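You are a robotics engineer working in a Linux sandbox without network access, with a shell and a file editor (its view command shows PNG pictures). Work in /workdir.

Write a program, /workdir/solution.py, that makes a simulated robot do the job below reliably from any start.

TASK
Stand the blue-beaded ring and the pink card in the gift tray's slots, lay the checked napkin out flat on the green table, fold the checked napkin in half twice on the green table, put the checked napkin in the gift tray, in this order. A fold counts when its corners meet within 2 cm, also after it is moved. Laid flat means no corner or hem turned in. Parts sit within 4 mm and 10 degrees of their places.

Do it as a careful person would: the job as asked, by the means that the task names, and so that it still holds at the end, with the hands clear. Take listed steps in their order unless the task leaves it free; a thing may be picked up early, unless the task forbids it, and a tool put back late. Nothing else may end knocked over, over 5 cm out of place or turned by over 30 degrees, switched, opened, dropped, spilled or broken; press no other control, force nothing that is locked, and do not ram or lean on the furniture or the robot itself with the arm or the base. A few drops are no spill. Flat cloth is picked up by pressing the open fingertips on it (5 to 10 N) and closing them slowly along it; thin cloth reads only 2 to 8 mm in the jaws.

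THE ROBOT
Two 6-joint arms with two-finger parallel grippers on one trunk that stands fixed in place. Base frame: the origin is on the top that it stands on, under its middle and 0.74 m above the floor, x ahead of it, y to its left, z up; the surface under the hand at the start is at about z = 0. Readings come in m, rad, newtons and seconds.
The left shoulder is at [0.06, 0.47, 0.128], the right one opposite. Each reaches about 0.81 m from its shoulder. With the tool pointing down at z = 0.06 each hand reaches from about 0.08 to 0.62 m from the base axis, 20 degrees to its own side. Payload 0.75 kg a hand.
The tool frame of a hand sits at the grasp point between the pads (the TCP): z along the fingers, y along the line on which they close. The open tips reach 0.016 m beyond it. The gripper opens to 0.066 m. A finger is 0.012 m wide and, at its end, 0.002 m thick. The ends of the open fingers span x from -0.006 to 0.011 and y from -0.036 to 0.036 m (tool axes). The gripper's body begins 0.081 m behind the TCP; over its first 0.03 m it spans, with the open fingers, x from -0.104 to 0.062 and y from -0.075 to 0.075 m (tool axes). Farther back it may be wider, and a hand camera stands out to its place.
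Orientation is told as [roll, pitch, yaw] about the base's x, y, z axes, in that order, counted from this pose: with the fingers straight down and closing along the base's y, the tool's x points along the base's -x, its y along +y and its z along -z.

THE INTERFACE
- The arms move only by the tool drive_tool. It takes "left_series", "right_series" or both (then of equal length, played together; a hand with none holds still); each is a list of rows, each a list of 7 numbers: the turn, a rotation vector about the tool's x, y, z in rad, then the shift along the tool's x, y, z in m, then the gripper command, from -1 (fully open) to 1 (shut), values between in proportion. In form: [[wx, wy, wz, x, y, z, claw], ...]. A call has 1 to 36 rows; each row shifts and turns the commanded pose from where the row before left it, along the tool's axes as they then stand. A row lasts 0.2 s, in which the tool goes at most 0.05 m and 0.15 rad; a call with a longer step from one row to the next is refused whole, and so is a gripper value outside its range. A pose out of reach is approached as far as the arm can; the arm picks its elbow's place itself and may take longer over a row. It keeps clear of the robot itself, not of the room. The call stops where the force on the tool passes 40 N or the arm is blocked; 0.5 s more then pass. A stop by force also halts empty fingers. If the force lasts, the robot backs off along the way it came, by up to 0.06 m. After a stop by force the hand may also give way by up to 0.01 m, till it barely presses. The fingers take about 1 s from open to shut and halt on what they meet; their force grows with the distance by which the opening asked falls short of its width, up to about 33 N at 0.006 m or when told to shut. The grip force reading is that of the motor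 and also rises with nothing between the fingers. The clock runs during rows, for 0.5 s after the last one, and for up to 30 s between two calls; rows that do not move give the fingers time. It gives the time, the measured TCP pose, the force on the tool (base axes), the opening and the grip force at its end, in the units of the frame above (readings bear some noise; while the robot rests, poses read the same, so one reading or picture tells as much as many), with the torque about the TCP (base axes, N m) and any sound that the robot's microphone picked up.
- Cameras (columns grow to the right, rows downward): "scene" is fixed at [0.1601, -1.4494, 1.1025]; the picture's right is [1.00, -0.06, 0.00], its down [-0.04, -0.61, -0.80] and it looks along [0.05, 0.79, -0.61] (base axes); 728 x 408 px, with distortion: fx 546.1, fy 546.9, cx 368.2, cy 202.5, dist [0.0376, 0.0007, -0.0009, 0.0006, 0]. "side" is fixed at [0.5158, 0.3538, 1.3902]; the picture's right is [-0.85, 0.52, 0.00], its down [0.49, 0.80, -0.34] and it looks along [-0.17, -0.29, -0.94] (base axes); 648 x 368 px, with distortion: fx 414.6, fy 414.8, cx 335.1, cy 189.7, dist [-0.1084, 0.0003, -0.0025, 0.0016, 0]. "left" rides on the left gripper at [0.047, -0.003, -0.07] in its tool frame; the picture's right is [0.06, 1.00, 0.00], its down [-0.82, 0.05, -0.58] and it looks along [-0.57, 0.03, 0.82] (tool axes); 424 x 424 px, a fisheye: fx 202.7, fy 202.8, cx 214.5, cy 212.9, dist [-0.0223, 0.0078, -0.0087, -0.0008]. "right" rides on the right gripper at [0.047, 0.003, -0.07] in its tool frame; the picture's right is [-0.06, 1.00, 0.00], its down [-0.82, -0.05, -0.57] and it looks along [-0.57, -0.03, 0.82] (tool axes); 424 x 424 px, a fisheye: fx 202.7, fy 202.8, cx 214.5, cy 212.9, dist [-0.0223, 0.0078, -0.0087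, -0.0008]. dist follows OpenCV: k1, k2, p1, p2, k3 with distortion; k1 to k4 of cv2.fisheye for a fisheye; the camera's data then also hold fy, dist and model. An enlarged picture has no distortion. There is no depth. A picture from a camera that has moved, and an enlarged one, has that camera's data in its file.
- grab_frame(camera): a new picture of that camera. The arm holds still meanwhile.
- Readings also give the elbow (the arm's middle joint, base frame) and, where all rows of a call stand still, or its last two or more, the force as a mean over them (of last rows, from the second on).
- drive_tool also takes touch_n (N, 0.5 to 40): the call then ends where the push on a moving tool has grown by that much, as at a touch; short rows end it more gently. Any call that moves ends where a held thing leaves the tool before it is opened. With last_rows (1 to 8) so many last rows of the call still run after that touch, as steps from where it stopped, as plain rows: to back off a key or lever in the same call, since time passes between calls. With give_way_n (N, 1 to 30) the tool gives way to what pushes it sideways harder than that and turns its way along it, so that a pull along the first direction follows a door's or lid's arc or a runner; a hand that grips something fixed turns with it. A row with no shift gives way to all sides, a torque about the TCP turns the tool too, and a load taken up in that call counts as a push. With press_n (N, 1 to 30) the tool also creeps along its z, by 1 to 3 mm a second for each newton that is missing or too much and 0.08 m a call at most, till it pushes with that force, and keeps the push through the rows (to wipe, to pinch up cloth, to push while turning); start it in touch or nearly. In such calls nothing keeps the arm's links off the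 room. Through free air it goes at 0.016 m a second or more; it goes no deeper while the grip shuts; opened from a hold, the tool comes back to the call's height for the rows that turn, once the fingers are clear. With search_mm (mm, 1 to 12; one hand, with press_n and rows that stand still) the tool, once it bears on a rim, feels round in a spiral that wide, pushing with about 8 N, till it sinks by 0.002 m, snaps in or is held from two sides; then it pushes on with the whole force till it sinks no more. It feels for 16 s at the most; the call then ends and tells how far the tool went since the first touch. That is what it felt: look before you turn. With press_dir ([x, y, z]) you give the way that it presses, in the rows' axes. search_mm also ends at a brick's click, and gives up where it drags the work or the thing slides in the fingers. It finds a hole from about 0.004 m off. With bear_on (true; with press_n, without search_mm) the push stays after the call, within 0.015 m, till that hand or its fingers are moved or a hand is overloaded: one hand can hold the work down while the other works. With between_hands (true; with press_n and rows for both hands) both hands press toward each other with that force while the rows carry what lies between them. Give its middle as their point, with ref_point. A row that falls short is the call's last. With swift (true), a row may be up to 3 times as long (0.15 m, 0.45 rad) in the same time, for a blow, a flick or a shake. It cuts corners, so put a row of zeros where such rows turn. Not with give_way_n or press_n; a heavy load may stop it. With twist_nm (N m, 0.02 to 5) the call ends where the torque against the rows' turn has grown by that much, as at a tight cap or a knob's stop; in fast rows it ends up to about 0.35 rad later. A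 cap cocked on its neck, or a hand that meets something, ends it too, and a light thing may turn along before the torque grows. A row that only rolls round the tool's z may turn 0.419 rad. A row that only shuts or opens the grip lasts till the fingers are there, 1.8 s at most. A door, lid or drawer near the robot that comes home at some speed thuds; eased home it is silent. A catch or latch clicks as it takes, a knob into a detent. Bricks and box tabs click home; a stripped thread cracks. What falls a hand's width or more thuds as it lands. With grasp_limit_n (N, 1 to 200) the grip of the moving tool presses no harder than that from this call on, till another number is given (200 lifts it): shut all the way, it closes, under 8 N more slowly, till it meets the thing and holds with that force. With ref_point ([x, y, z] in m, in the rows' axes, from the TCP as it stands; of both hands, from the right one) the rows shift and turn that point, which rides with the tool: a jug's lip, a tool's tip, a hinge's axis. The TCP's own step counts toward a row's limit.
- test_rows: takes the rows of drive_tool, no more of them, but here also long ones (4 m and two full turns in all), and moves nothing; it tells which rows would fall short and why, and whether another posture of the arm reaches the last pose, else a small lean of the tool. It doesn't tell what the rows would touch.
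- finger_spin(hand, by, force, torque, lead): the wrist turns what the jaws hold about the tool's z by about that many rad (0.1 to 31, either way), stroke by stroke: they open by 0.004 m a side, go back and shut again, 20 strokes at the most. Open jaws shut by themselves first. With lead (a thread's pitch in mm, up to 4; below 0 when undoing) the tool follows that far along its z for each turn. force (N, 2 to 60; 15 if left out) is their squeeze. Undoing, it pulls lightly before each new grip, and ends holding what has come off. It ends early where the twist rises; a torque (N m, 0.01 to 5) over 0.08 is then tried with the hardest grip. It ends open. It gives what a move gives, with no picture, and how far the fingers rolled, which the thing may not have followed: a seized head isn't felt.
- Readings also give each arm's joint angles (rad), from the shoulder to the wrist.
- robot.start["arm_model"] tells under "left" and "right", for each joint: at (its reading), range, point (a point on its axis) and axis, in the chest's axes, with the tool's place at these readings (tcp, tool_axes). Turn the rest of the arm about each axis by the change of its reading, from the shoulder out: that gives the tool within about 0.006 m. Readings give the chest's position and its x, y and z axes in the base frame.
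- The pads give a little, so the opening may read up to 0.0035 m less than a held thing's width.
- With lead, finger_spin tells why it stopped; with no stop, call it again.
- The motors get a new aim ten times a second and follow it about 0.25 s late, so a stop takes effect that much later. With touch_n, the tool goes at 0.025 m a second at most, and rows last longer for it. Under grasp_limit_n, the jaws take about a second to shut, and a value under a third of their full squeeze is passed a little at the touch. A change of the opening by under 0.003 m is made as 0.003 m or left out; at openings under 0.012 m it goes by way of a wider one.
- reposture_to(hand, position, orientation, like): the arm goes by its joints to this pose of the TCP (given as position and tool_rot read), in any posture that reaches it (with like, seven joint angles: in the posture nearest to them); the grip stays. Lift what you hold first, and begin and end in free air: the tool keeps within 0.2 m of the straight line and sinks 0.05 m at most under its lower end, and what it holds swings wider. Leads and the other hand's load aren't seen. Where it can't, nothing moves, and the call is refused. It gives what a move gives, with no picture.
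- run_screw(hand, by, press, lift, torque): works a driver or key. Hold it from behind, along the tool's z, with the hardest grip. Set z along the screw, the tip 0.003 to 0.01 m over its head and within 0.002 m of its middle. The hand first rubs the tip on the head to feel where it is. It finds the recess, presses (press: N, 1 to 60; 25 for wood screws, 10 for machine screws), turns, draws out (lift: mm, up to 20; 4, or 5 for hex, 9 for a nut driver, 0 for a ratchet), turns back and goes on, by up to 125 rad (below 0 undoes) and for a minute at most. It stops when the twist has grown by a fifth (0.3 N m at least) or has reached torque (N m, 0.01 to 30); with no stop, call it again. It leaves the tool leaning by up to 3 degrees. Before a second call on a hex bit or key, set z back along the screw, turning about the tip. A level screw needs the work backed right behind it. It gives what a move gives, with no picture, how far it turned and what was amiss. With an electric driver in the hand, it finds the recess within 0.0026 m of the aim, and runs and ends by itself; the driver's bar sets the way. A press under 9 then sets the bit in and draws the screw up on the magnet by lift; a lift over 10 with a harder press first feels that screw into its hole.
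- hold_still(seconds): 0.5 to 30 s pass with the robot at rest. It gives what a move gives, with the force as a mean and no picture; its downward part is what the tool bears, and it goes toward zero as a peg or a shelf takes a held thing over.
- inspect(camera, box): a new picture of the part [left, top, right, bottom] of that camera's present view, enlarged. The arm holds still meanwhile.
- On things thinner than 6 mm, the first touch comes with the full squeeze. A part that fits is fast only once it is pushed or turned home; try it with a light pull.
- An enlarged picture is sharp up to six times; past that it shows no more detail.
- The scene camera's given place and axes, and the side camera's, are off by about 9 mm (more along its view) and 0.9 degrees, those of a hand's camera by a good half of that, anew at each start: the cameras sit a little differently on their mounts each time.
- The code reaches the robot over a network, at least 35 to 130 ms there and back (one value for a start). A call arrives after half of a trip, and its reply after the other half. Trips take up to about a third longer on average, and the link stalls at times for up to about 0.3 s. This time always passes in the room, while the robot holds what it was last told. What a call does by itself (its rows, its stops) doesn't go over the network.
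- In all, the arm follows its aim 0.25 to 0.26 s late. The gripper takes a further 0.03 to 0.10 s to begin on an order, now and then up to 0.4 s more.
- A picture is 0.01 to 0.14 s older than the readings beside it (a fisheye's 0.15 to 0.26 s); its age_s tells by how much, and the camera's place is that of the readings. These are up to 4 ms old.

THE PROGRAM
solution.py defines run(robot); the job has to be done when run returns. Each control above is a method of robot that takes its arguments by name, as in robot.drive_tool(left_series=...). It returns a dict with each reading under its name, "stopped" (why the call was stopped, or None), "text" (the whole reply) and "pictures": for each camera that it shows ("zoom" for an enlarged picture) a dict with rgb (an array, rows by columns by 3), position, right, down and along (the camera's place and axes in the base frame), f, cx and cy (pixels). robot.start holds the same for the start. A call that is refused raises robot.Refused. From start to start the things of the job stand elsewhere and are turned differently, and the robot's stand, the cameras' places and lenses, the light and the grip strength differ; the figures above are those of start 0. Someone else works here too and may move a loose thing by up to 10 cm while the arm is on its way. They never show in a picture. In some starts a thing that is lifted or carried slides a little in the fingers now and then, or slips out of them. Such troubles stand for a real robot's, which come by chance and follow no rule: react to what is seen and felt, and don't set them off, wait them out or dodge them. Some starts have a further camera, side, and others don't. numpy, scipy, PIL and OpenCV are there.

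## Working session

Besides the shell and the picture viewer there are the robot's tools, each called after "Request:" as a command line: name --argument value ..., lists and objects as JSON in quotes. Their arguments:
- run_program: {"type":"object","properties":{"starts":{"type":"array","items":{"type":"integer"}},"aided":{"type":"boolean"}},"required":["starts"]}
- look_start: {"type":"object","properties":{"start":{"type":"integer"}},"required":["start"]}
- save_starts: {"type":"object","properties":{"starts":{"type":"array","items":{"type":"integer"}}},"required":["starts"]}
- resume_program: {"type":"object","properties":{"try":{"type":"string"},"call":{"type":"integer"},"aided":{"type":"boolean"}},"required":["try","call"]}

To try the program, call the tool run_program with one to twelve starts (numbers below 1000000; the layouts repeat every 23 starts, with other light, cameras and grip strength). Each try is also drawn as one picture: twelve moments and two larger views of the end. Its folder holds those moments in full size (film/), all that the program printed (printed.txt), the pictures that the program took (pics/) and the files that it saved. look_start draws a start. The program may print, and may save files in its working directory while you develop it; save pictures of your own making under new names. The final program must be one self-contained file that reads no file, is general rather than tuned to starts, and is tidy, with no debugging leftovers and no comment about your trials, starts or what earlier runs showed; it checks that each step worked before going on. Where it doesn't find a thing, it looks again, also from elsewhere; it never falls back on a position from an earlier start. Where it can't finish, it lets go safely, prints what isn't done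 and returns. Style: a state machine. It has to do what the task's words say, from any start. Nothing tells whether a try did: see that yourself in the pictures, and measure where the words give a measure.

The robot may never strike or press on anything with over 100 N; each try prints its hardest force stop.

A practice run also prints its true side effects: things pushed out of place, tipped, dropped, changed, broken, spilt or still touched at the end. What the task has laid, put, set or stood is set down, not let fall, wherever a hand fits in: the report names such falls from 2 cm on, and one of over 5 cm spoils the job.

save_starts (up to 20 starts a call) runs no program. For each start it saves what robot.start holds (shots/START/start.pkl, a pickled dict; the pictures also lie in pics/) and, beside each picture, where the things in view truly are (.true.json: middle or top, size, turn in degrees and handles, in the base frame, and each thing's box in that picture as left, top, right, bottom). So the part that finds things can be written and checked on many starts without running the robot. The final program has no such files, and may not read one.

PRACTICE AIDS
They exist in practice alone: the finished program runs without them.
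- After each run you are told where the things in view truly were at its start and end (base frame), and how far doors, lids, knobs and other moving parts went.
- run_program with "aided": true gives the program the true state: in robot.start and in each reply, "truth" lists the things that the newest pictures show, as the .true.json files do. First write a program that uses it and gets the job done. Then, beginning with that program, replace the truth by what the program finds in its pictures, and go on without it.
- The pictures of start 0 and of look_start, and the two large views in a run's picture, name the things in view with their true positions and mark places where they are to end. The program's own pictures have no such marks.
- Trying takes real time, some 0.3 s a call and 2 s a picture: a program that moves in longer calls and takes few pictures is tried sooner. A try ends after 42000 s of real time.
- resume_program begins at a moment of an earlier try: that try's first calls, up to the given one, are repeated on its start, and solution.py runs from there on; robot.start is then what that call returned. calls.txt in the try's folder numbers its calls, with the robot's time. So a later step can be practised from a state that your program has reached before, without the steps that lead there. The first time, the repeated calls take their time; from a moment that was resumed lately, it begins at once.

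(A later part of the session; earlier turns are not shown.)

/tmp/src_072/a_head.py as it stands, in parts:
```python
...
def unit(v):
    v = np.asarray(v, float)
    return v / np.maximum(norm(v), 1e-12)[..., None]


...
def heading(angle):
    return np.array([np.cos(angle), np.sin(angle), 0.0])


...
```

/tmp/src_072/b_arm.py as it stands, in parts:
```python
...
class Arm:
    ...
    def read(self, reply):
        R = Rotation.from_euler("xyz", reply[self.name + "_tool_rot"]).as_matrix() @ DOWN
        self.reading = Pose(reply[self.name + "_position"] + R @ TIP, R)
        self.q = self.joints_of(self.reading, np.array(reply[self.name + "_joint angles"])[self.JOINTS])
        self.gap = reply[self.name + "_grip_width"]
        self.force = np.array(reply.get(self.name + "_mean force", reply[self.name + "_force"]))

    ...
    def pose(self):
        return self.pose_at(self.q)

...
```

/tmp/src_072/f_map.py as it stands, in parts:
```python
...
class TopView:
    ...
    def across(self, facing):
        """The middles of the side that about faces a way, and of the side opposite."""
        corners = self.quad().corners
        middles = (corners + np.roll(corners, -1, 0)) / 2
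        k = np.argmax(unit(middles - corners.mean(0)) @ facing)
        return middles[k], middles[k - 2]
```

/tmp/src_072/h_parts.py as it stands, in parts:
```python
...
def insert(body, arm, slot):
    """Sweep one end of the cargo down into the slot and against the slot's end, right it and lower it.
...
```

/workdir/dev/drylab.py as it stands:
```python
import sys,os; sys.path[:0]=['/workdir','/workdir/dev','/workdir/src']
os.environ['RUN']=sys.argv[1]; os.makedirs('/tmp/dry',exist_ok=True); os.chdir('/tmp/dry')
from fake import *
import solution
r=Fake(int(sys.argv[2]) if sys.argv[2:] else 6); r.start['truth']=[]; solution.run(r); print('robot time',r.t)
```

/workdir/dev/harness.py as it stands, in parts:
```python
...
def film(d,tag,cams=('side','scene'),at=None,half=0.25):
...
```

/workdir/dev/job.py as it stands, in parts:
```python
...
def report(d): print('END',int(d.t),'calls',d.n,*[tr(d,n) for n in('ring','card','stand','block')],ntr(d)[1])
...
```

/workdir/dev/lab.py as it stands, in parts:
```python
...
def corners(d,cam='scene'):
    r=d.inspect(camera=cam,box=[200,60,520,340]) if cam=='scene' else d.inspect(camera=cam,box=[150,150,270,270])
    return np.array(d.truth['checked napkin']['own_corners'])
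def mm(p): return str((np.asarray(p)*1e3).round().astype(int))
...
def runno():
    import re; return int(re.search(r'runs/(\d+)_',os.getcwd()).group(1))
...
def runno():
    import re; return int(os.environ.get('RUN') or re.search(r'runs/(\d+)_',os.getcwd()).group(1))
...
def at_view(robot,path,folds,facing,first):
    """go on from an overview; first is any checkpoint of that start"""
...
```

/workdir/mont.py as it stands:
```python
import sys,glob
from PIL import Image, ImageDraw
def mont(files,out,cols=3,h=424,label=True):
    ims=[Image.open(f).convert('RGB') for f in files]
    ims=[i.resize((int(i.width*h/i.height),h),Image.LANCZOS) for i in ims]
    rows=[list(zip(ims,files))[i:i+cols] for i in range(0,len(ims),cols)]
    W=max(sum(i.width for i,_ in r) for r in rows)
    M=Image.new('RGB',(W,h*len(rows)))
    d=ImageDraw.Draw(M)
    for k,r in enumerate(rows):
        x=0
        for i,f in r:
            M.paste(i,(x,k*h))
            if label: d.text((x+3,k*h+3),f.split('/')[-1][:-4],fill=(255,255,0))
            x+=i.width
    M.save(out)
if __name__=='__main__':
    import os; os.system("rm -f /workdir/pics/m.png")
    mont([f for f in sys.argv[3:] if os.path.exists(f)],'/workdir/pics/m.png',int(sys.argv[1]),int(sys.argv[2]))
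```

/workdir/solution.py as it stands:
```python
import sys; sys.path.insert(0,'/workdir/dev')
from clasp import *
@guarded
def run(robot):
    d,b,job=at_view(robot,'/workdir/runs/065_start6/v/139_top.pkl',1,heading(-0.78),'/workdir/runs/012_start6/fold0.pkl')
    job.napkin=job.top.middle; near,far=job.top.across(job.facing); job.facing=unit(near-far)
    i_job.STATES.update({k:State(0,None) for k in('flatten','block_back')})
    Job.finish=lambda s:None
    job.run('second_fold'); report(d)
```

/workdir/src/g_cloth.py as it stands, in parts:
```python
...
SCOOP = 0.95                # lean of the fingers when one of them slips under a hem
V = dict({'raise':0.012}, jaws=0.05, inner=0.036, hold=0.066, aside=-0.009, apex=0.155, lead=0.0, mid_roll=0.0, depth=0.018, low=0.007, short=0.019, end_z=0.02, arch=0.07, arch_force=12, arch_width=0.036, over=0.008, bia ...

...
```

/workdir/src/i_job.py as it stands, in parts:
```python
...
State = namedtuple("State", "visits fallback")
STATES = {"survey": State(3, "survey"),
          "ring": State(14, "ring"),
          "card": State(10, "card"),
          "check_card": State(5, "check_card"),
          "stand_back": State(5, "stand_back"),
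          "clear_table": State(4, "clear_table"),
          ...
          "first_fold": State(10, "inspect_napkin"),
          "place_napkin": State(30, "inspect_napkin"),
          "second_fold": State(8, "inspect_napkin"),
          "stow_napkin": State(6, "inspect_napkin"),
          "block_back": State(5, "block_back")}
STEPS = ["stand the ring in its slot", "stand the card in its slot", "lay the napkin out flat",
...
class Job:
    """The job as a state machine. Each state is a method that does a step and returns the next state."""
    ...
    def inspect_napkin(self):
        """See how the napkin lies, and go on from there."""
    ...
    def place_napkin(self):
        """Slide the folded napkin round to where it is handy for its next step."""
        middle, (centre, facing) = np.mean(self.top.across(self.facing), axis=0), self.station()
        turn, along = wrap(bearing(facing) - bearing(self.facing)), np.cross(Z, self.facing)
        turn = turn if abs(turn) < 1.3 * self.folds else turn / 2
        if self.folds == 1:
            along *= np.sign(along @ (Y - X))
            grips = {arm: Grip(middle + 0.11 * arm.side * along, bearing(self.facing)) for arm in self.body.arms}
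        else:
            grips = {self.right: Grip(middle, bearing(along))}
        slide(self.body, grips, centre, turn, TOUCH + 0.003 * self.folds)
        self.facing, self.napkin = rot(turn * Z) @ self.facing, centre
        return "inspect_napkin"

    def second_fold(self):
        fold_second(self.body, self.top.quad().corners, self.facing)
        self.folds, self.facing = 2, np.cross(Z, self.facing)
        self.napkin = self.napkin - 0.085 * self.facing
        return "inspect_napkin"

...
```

View /workdir/pics/m.png

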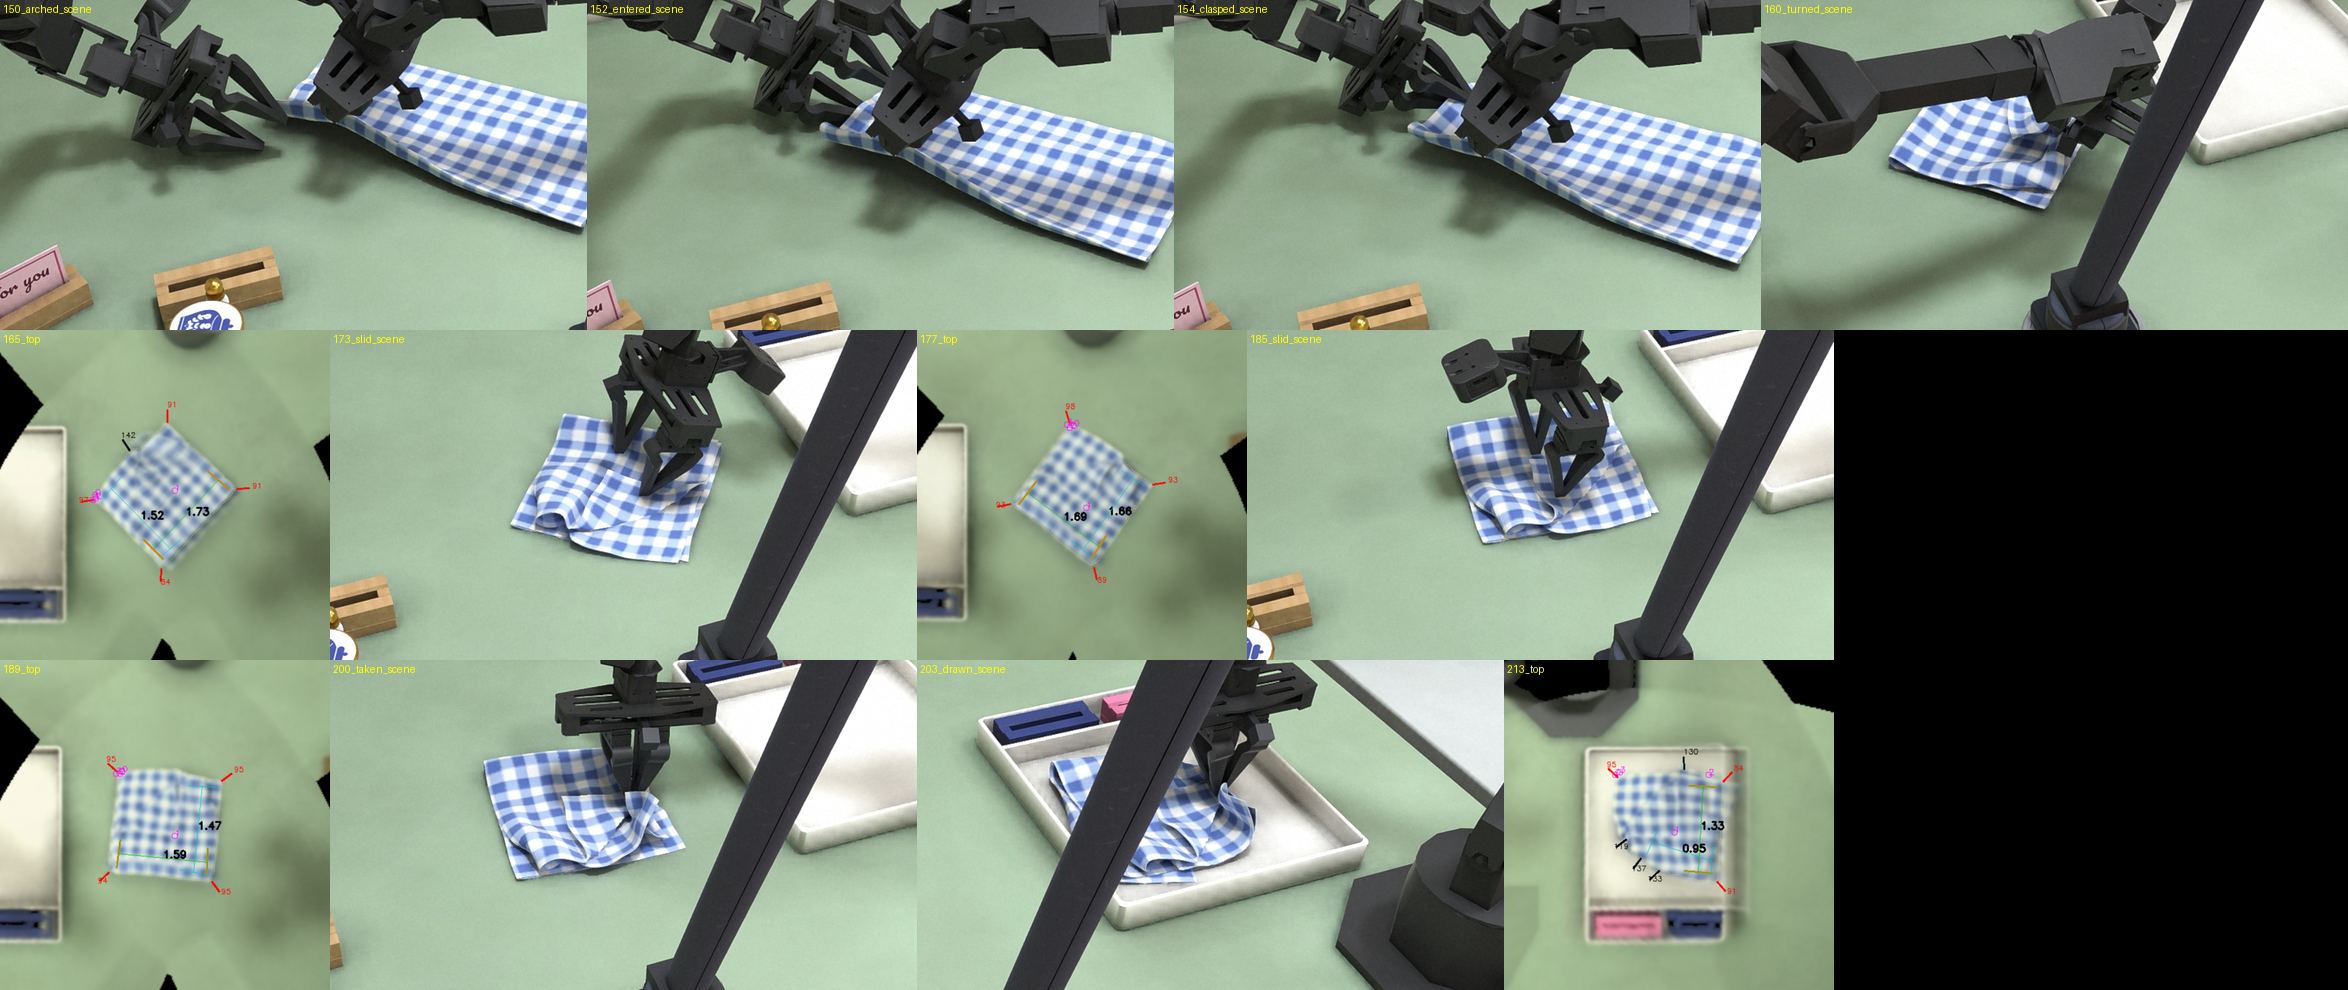

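```bash
cd /workdir; for r in 066 067 068 069 070 071 072; do echo "== $r"; grep -n "V.update\|V\[" runs/${r}_start6/solution.py | head -3; grep -v "pinch\|arched\|entered" runs/${r}_start6/out.txt | cut -c1-170; done; python mont.py 4 300 runs/072_start6/v/*k*.png runs/072_start6/v/*end*.png runs/071_start6/v/*k*.png runs/071_start6/v/*end*.png
```

```text
== 066
[465 153   2] [235 -98   2]
page -0.4 -0.2 1
   !! 146 ['every row is in reach']
every row is in reach
   !! 147 ['every row is in reach']
every row is in reach
[ 1.0579  0.8476  1.0554 -0.2364  0.6609  0.3652] [ 1.0596  0.8472  1.0617 -0.2328  0.6505  0.3562]
   !! 149 ['every row is in reach']
every row is in reach
   !! 150 ['every row is in reach']
every row is in reach
[ 1.0582  0.8475  1.0556 -0.2385  0.6613  0.3687] [ 1.0596  0.8472  1.0617 -0.2328  0.6505  0.3562]
   !! 152 ['every row is in reach']
every row is in reach
   !! 153 ['every row is in reach']
every row is in reach
[ 1.0582  0.8475  1.0556 -0.2385  0.6613  0.3687] [ 1.0596  0.8472  1.0617 -0.2328  0.6505  0.3562]
  158 aloft [347  28 148] 0.0024 [ 340 -438  243] 0.0644 | [417 -26 150] [386  70 125] [ 293 -152    1] [ 297 -155    6]
  160 turned [250 -76  17] 0.0027 [ 339 -439  243] 0.0644 | [ 276 -118    5] [268 -36   9] [ 294 -153    1] [ 298 -156    6]
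  162 opened [248 -78  19] 0.0658 [ 339 -439  243] 0.0644 | [ 276 -119    4] [271 -33   6] [ 294 -153    1] [ 298 -156    6]
  164 free [252 -77 101] 0.0658 [ 338 -439  243] 0.0644 | [ 276 -119    4] [272 -29   7] [ 294 -153    1] [ 298 -156    6]
  171 tapped [329  10  85] 0.0658 [ 338 -439  244] 0.0644 | [ 277 -119    4] [272 -28   6] [ 295 -152    1] [ 299 -155    6]
 174 NAP area 0.0304 dev 2 sides [171 173 178 176] folds 2 | open 0.26 top 27 cuts [9 1 7 3]
  175 end [290 106 304] 0.0658 [ 293 -176  300] 0.0644 | [ 277 -119    4] [272 -28   6] [ 295 -152    1] [ 299 -155    6]
END 263 calls 175 ring [127 292  38] y159 t0 card [236 428  38] y-68 t2 stand [237 429  13] y-68 t0 block [210 275  15] y-90 t0 open 0.26 top 27
== 067
12:    HOOK[0]=log; u=heading(-2.35); V.update(short=0.022)
[498 123   2] [ 268 -128    2]
page -0.4 -0.4 1
  150 clasped [482 106  30] 0.0024 [444  62   6] 0.0389 | [516  80  25] [515  83  23] [ 298 -152    1] [ 301 -156    3]
   !! 151 ["right hand out of reach, approached as far as the arm can: row 1 (row 1: the arm can't take that pose from this posture; short by 0.0 m and 0.052 rad)"]
  157 aloft [380  -3 148] 0.0024 [ 340 -441  242] 0.0643 | [410 -35 151] [412 -29 153] [ 297 -152    1] [ 301 -156    4]
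  159 turned [ 280 -110   15] 0.0026 [ 340 -441  242] 0.0643 | [ 299 -151   11] [ 307 -142   31] [ 296 -153    1] [ 299 -159    1]
  161 opened [ 279 -113   19] 0.0658 [ 339 -441  242] 0.0643 | [ 299 -153    3] [ 304 -151    7] [ 296 -153    1] [ 298 -159    1]
FAIL NoWay("the hands can't be raised") withdraw:141<run:15
== 068
13:    HOOK[0]=log; u=heading(-2.35); V.update(short=0.022)
[481 138   2] [ 251 -113    2]
page -0.4 -0.4 1
  153 k5 [414  68  93] 0.0014 [ 339 -439  243] 0.0638 | [464  38 103] [524  97  12] [ 293 -153    1] [ 297 -157    4]
  155 k6 [363  13 154] 0.0014 [ 339 -439  243] 0.0638 | [399 -32 161] [518  77  19] [ 293 -153    1] [ 297 -157    4]
  157 k7 [319 -36  97] 0.0014 [ 339 -439  243] 0.0638 | [350 -81 100] [498  36   1] [ 293 -153    1] [ 297 -157    4]
  159 k8 [284 -71  44] 0.0014 [ 339 -439  243] 0.0638 | [ 312 -119   37] [491   7   1] [ 293 -153    1] [ 297 -157    4]
  161 k9 [262 -95  17] 0.0014 [ 339 -439  243] 0.0638 | [ 293 -145   15] [473 -34   1] [ 292 -153    1] [ 293 -158    2]
  163 opened [262 -97  21] 0.066 [ 338 -439  243] 0.0638 | [ 295 -145    3] [473 -34   1] [ 292 -153    1] [ 293 -158    1]
  165 free [261 -96 103] 0.066 [ 338 -439  243] 0.0638 | [ 295 -145    3] [473 -34   1] [ 292 -153    1] [ 293 -158    1]
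 168 NAP area 0.0382 dev 14 sides [165 275 228 164] folds None | open 0.33 top 31 cuts [ 4  1 41  3]
END 254 calls 168 ring [127 292  38] y159 t0 card [236 428  38] y-68 t2 stand [237 429  13] y-68 t0 block [210 275  15] y-90 t0 open 0.33 top 31
== 069
0.022 0.08 8 0.04 0.0391 [426  78   6] [513  84   3] [518  88   1]
0.022 0.06 14 0.036 0.0359 [436  90   6] [503  94   2] [508  97   1]
0.022 0.04 14 0.036 0.0355 [454 105   7] [503  95   2] [507  99   1]
0.0 0.06 14 0.036 0.0348 [422 106   6] [507  94   4] [511  99   1]
0.045 0.06 14 0.036 0.0347 [457  73   6] [510  77  20] [509  86   6]
0.022 0.06 5 0.036 0.036 [439  95   6] [510  92   2] [512  93   1]
0.022 0.06 14 0.026 0.0269 [437  90   6] [506  82   8] [508  84   4]
0.022 0.025 14 0.036 0.0352 [462 116   7] [519  77   9] [523  78   2]
== 070
[525  94   2] [ 299 -158    2]
page -0.4 -0.4 1
  150 clasped [461 123  27] 0.0015 [449  80   7] 0.0364 | [510  96  10] [516  93   1] [ 293 -153    1] [ 297 -157    4]
  156 k6 [412  66  91] 0.0015 [ 339 -439  243] 0.0597 | [464  41  98] [521  93   2] [ 293 -153    1] [ 297 -157    5]
  158 k7 [361  11 151] 0.0015 [ 339 -439  243] 0.0597 | [413 -16 159] [518  95  10] [ 293 -153    1] [ 297 -157    5]
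  160 k8 [318 -36  94] 0.0015 [ 338 -439  243] 0.0597 | [361 -74 100] [497  30   1] [ 293 -153    1] [ 297 -157    5]
  162 k9 [284 -73  41] 0.0015 [ 338 -439  243] 0.0597 | [ 315 -119   38] [492   6   1] [ 293 -153    1] [ 297 -157    4]
  169 end [293 104 301] 0.066 [ 291 -178  299] 0.0656 | [ 301 -147    3] [473 -34   1] [ 293 -153    1] [ 296 -158    1]
END 254 calls 169 ring [127 292  38] y159 t0 card [236 428  38] y-68 t2 stand [237 429  13] y-68 t0 block [210 275  15] y-90 t0 open 0.33 top 31
== 071
0.07 0.06 8 0.036 0.0364 [395 130   7] [512  97   4] [517 102   1] [ 293 -153    1] [ 297 -157    4]
0.07 0.04 8 0.036 0.036 [411 146   7] [519  85   4] [525  89   1] [ 292 -153    1] [ 295 -158    4]
0.055 0.05 8 0.03 0.0287 [395 146   7] [521  80   4] [527  83   1] [ 292 -153    1] [ 295 -158    4]
0.07 0.05 8 0.02 0.0197 [409 133   7] [522  88   4] [528  90   1] [ 288 -151    1] [ 292 -155    5]
0.055 0.05 8 0.0 0.0024 [409 135  17] [532  77   4] [538  80   1] [ 284 -148    1] [ 287 -152    5]
0.045 0.05 8 0.0 0.0017 [403 141  21] [534  74   4] [540  75   1] [ 283 -147    1] [ 287 -152    5]
== 072
[525  94   2] [ 299 -158    2]
page -0.4 -0.4 1
  154 clasped [458 121  24] 0.0019 [378 142  35] 0.0017 | [521  87   8] [527  91   7] [ 293 -151    1] [ 297 -155    5]
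  161 k6 [413  67  91] 0.002 [ 340 -439  242] 0.0403 | [472  22  93] [480  34  98] [ 293 -151    1] [ 297 -155    5]
  163 k7 [363  11 150] 0.002 [ 339 -440  242] 0.0403 | [365 -57 145] [432  18 145] [ 293 -151    1] [ 297 -155    5]
  165 k8 [317 -35  92] 0.002 [ 339 -440  242] 0.0403 | [355 -97  85] [375 -81  95] [ 293 -151    1] [ 297 -155    5]
  167 k9 [285 -71  41] 0.002 [ 339 -440  242] 0.0403 | [ 323 -132   29] [ 322 -132   31] [ 293 -151    1] [ 296 -155    3]
  174 end [291 105 298] 0.0656 [ 293 -178  299] 0.066 | [ 308 -154    2] [ 310 -158    2] [ 292 -151    1] [ 294 -156    2]
END 265 calls 174 ring [127 292  38] y159 t0 card [236 428  38] y-68 t2 stand [237 429  13] y-68 t0 block [210 275  15] y-90 t0 open 0.27 top 19 worst 19 [ 308 -154    2]
```

View /workdir/pics/m.png

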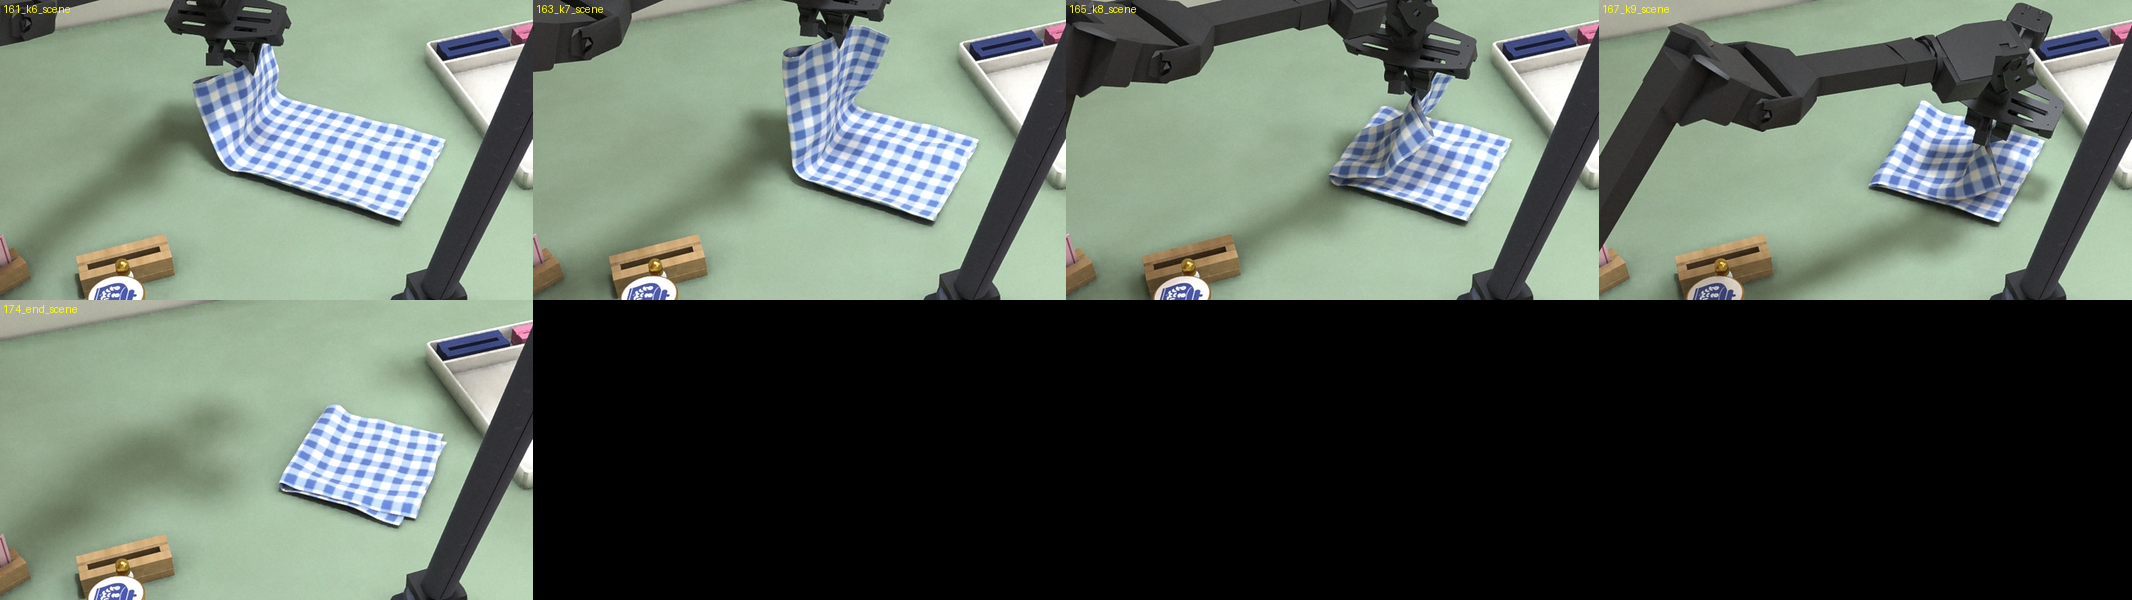

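```bash
cd /workdir; cat > solution.py <<'E'
import sys; sys.path.insert(0,'/workdir/dev')
from clasp import *
@guarded
def run(robot):
    d,b,job=at_view(robot,'/workdir/runs/065_start6/v/139_top.pkl',1,heading(-0.78),'/workdir/runs/012_start6/fold0.pkl')
    V.update({74:dict(hold=0.048),75:dict(hold=0.034)}[runno()])
    L,R=b.arms; log0=HOOK[0]
    def log(tag,*a):
        if tag=='page': print(tag,*a)
        if tag=='cloth' and a[0] in('arched','entered'): return
        if tag=='cloth' and d.truth:
            film(d,a[0],('scene',),[0.33,0.0,0.04],0.17)
            print(' ',d.n,a[0],mm(L.pose.p),L.gap,'|',*map(mm,d.truth['checked napkin']['own_corners'])); return
        log0(tag,*a)
    HOOK[0]=log
    follow=b.follow
    def f(paths,**k):
        if L in paths and len(paths[L])==6:
            P=paths[L]
            for part,tag in((P[:3],'apex'),(P[3:4],'k8')): follow({L:part},**k); LOG('cloth',tag)
            return follow({L:P[4:]},**k)
        return follow(paths,**k)
    b.follow=f
    job.napkin=job.top.middle; near,far=job.top.across(job.facing); job.facing=unit(near-far)
    job.second_fold(); del b.follow; job.inspect_napkin(); log('cloth','end'); report(d)
E
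python dev/drylab.py 74 2>&1 | tail -4;python dev/drylab.py 75 2>&1 | tail -4
```

```text
  161 turned [ 270 -104   20] 0.003 | [390 161   4] [390 168   1] [ 386 -174    1] [ 393 -173    3]
  164 end [ 270 -104  105] 0.066 | [390 161   4] [390 168   1] [ 386 -174    1] [ 393 -173    3]
END 42 calls 164 ring [127 292  38] y159 t0 card [236 428  38] y-68 t2 stand [237 429  13] y-68 t0 block [210 275  15] y-90 t0 open 0.50 top 16 pairs 7 8 [ 393 -173    3] [ 386 -174    1] [390 161   4] [390 168   1]
robot time 42.8
  161 turned [ 280 -114   20] 0.003 | [390 161   4] [390 168   1] [ 386 -174    1] [ 393 -173    3]
  164 end [ 280 -114  105] 0.066 | [390 161   4] [390 168   1] [ 386 -174    1] [ 393 -173    3]
END 43 calls 164 ring [127 292  38] y159 t0 card [236 428  38] y-68 t2 stand [237 429  13] y-68 t0 block [210 275  15] y-90 t0 open 0.50 top 16 pairs 7 8 [ 393 -173    3] [ 386 -174    1] [390 161   4] [390 168   1]
robot time 43.0
```

Request:
resume_program --try "073_start6" --call 139 --aided true

```text
start 6: the program ran to its end; ended at 265 s after 29 calls; force stops 0; side effects: none; picture: runs/074_start6/film.png
truly, at the start (base frame, m): blue-beaded ring middle [0.127, 0.292, 0.038], turned 159.0 degrees; pink card middle [0.236, 0.428, 0.038], turned -68.0 degrees; checked napkin middle [0.408, 0.293, 0.024], its own corners [[0.302, 0.297, 0.009], [0.389, 0.221, 0.001], [0.391, 0.221, 0.019], [0.433, 0.418, 0.003]], 19% lying open; green table top [0.33, 0.005, 0.0], turned -90.0 degrees; gift tray top [0.305, -0.33, 0.005], turned -90.0 degrees; card stand middle [0.237, 0.429, 0.013], turned -68.0 degrees; ring block middle [0.21, 0.275, 0.015], turned -90.0 degrees; gift tray middle [0.33, -0.33, 0.016], turned -90.0 degrees
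truly, at the end (base frame, m): blue-beaded ring middle [0.127, 0.292, 0.038], turned 159.0 degrees; pink card middle [0.236, 0.428, 0.038], turned -68.0 degrees; checked napkin middle [0.288, -0.045, 0.003], its own corners [[0.289, -0.158, 0.002], [0.291, -0.162, 0.003], [0.291, -0.151, 0.001], [0.293, -0.156, 0.002]], 26% lying open; green table top [0.33, 0.005, 0.0], turned -90.0 degrees; gift tray top [0.305, -0.33, 0.005], turned -90.0 degrees; gift tray middle [0.33, -0.33, 0.016], turned -90.0 degrees; ring block middle [0.21, 0.275, 0.015], turned -90.0 degrees; card stand middle [0.237, 0.429, 0.013], turned -68.0 degrees
```

Request:
resume_program --try "073_start6" --call 139 --aided true

```text
start 6: the program ran to its end; ended at 265 s after 28 calls; force stops 0; side effects: none; picture: runs/075_start6/film.png
truly, at the start (base frame, m): blue-beaded ring middle [0.127, 0.292, 0.038], turned 159.0 degrees; pink card middle [0.236, 0.428, 0.038], turned -68.0 degrees; checked napkin middle [0.408, 0.293, 0.024], its own corners [[0.302, 0.297, 0.009], [0.389, 0.221, 0.001], [0.391, 0.221, 0.019], [0.433, 0.418, 0.003]], 19% lying open; green table top [0.33, 0.005, 0.0], turned -90.0 degrees; gift tray top [0.305, -0.33, 0.005], turned -90.0 degrees; card stand middle [0.237, 0.429, 0.013], turned -68.0 degrees; ring block middle [0.21, 0.275, 0.015], turned -90.0 degrees; gift tray middle [0.33, -0.33, 0.016], turned -90.0 degrees
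truly, at the end (base frame, m): blue-beaded ring middle [0.127, 0.292, 0.038], turned 159.0 degrees; pink card middle [0.236, 0.428, 0.038], turned -68.0 degrees; checked napkin middle [0.286, -0.055, 0.005], its own corners [[0.277, -0.165, 0.003], [0.272, -0.162, 0.007], [0.279, -0.168, 0.001], [0.282, -0.174, 0.001]], 26% lying open; green table top [0.33, 0.005, 0.0], turned -90.0 degrees; gift tray top [0.305, -0.33, 0.005], turned -90.0 degrees; gift tray middle [0.33, -0.33, 0.016], turned -90.0 degrees; ring block middle [0.21, 0.275, 0.015], turned -90.0 degrees; card stand middle [0.237, 0.429, 0.013], turned -68.0 degrees
```

```bash
cd /workdir; cat runs/07[45]_start6/out.txt; python mont.py 5 300 runs/074_start6/v/*scene.png runs/075_start6/v/*scene.png
```

```text
page -0.4 -0.4 1
 146 pinch [[0.1, -1.2, 1.7]] [0.0017] [0.0017]
  152 clasped [471 108  24] 0.002 | [521  84  15] [525  92  10] [ 293 -150    1] [ 296 -155    5]
  158 apex [367   8 152] 0.0019 | [392 -42 159] [415 -22 162] [ 293 -150    1] [ 296 -155    5]
  160 k8 [324 -41  96] 0.0019 | [361 -82 102] [363 -79 103] [ 293 -150    1] [ 296 -155    5]
  162 turned [ 265 -104   16] 0.0019 | [ 292 -156   16] [ 299 -144   33] [ 291 -151    1] [ 293 -157    2]
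 167 NAP area 0.0301 dev 2 sides [175 168 177 175] folds 2 | open 0.26 top 18 worst 11 [ 291 -162    3] [ 289 -158    2] [ 293 -156    2] [ 291 -151    1] cuts [12  4  2  3]
  168 end [289 105 301] 0.0655 | [ 289 -158    2] [ 291 -162    3] [ 291 -151    1] [ 293 -156    2]
END 263 calls 168 ring [127 292  38] y159 t0 card [236 428  38] y-68 t2 stand [237 429  13] y-68 t0 block [210 275  15] y-90 t0 open 0.26 top 18 worst 11 [ 291 -162    3] [ 289 -158    2] [ 293 -156    2] [ 291 -151    1]
page -0.4 -0.6 1
 145 pinch [[0.9, -0.8, 1.4]] [0.0034] [0.0017]
  151 clasped [481  99  23] 0.002 | [515  82  29] [520  84  30] [ 293 -152    1] [ 297 -156    5]
  157 apex [377  -3 149] 0.0019 | [392 -36 161] [395 -35 167] [ 293 -152    1] [ 297 -156    5]
  159 k8 [333 -49  90] 0.0019 | [352 -81 100] [351 -82 106] [ 293 -152    1] [ 297 -156    5]
  161 turned [ 275 -112   16] 0.0019 | [ 287 -150   19] [ 287 -150   24] [ 286 -157    1] [ 289 -163    1]
 166 NAP area 0.0296 dev 2 sides [170 169 179 168] folds 2 | open 0.26 top 33 worst 17 [ 272 -162    7] [ 277 -165    3] [ 279 -168    1] [ 282 -174    1] cuts [2 2 4 4]
  167 end [290 105 299] 0.066 | [ 277 -165    3] [ 272 -162    7] [ 279 -168    1] [ 282 -174    1]
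END 262 calls 167 ring [127 292  38] y159 t0 card [236 428  38] y-68 t2 stand [237 429  13] y-68 t0 block [210 275  15] y-90 t0 open 0.26 top 33 worst 17 [ 272 -162    7] [ 277 -165    3] [ 279 -168    1] [ 282 -174    1]
```

View /workdir/pics/m.png

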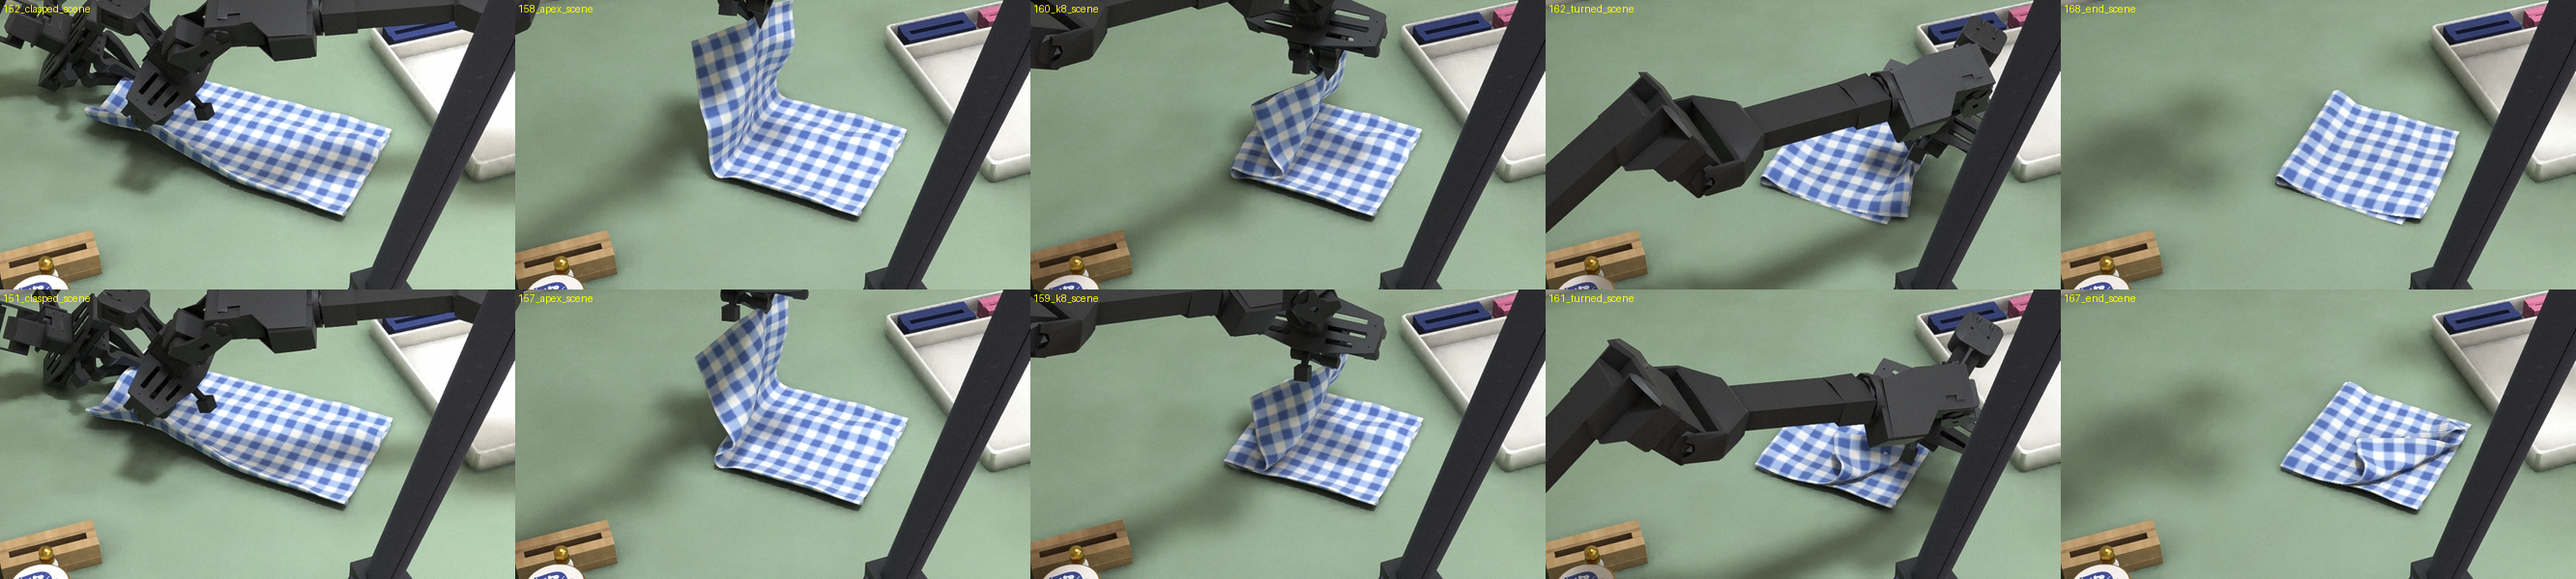

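```bash
cd /workdir; python - <<'E'
s=open('src/g_cloth.py').read()
s=s.replace("hold=0.066, aside=-0.009","hold=0.052, aside=-0.011").replace("short=0.019","short=0.021")
open('src/g_cloth.py','w').write(s)
s=open('src/i_job.py').read()
s=s.replace("turn = turn if abs(turn) < 1.3 * self.folds else turn / 2","turn /= np.ceil(abs(turn) / 1.3)")
s=s.replace("self.facing, self.napkin = rot(turn * Z) @ self.facing, centre","self.facing, self.napkin = rot(0.8 * turn * Z) @ self.facing, centre")
open('src/i_job.py','w').write(s)
E
cat > solution.py <<'E'
import sys; sys.path.insert(0,'/workdir/dev')
from clasp import *
@guarded
def run(robot):
    d,b,job=at_view(robot,'/workdir/runs/074_start6/v/167_top.pkl',2,heading(0.79),'/workdir/runs/012_start6/fold0.pkl')
    job.napkin=job.top.middle; near,far=job.top.across(job.facing); job.facing=unit(near-far)
    i_job.STATES.update({k:State(0,None) for k in('flatten','block_back')})
    Job.finish=lambda s:None
    job.run('place_napkin'); film(d,'end',('scene',),[0.3,-0.33,0.02],0.15); report(d)
E
python dev/drylab.py 76 2>&1 | tail -12
```

```text
state place_napkin
state inspect_napkin
state place_napkin
state inspect_napkin
state place_napkin
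state inspect_napkin
state stow_napkin
state inspect_napkin
END 50 calls 196 ring [127 292  38] y159 t0 card [236 428  38] y-68 t2 stand [237 429  13] y-68 t0 block [210 275  15] y-90 t0 open 0.50 top 16 pairs 7 8 [ 393 -173    3] [ 386 -174    1] [390 161   4] [390 168   1]
robot time 50.2
```

Request:
resume_program --try "074_start6" --call 167 --aided true

```text
start 6: the program ran to its end; ended at 338 s after 45 calls; force stops 0; side effects: none; picture: runs/076_start6/film.png
truly, at the start (base frame, m): blue-beaded ring middle [0.127, 0.292, 0.038], turned 159.0 degrees; pink card middle [0.236, 0.428, 0.038], turned -68.0 degrees; checked napkin middle [0.408, 0.293, 0.024], its own corners [[0.302, 0.297, 0.009], [0.389, 0.221, 0.001], [0.391, 0.221, 0.019], [0.433, 0.418, 0.003]], 19% lying open; green table top [0.33, 0.005, 0.0], turned -90.0 degrees; gift tray top [0.305, -0.33, 0.005], turned -90.0 degrees; card stand middle [0.237, 0.429, 0.013], turned -68.0 degrees; ring block middle [0.21, 0.275, 0.015], turned -90.0 degrees; gift tray middle [0.33, -0.33, 0.016], turned -90.0 degrees
truly, at the end (base frame, m): blue-beaded ring middle [0.127, 0.292, 0.038], turned 159.0 degrees; pink card middle [0.236, 0.428, 0.038], turned -68.0 degrees; checked napkin middle [0.303, -0.321, 0.008], its own corners [[0.222, -0.244, 0.008], [0.22, -0.249, 0.009], [0.225, -0.239, 0.006], [0.221, -0.238, 0.007]], 25% lying open; green table top [0.33, 0.005, 0.0], turned -90.0 degrees; gift tray top [0.305, -0.33, 0.005], turned -90.0 degrees; gift tray middle [0.33, -0.33, 0.016], turned -90.0 degrees; fretwork pane middle [0.142, -0.7, 0.053], turned 0.0 degrees; fretwork pane middle [0.142, -0.75, 0.053], turned 0.0 degrees; ring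 block middle [0.21, 0.275, 0.015], turned -90.0 degrees; fretwork pane middle [0.142, -0.8, 0.053], turned 0.0 degrees; pane block middle [0.142, -0.775, 0.013], turned -90.0 degrees
```

```bash
cd /workdir; cat runs/076_start6/out.txt; python mont.py 4 330 runs/076_start6/v/*.png
```

```text
167 t263 == place_napkin
 175 slid [306 -30   5] 0.0660 | [211 -89   2] [208 -92   3] [218 -88   1] [214 -91   2]
176 t278 == inspect_napkin
 179 NAP area 0.0306 dev 2 sides [174 174 180 174] folds 2 | open 0.26 top 18 worst 11 [207 -91   3] [210 -88   2] [213 -91   2] [217 -87   1] cuts [ 6  7  4 13]
179 t281 == place_napkin
 187 slid [305 -31   6] 0.0660 | [219  39   2] [216  41   3] [223  33   1] [218  35   2]
188 t297 == inspect_napkin
 191 NAP area 0.0297 dev 2 sides [166 175 175 173] folds 2 | open 0.25 top 18 worst 11 [216  42   3] [220  40   2] [218  36   2] [223  34   1] cuts [ 6  3  3 10]
191 t302 == stow_napkin
  tray [ 0.3299 -0.3295 -0.0027] 0.796875
 202 cloth taken [310 -80   5] 0.0073 | [220  51   2] [217  49   3] [223  46   1] [218  49   2]
 203 pinch [[-1.3, -2.9, -3.2]] [0.0073] [0.0027]
 205 cloth drawn [ 307 -375   21] 0.0027 | [ 222 -244    8] [ 220 -250    9] [ 226 -239    6] [ 221 -238    7]
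208 t332 == inspect_napkin
 211 NAP area 0.0273 dev 3 sides [165 165 162 167] folds 2 | open 0.25 top 23 worst 12 [ 220 -249    9] [ 222 -244    8] [ 221 -238    7] [ 225 -239    6] cuts [7 2 4 1]
END 336 calls 212 ring [127 292  38] y159 t0 card [236 428  38] y-68 t2 stand [237 429  13] y-68 t0 block [210 275  15] y-90 t0 open 0.25 top 23 worst 12 [ 220 -249    9] [ 222 -244    8] [ 221 -238    7] [ 225 -239    6]
```

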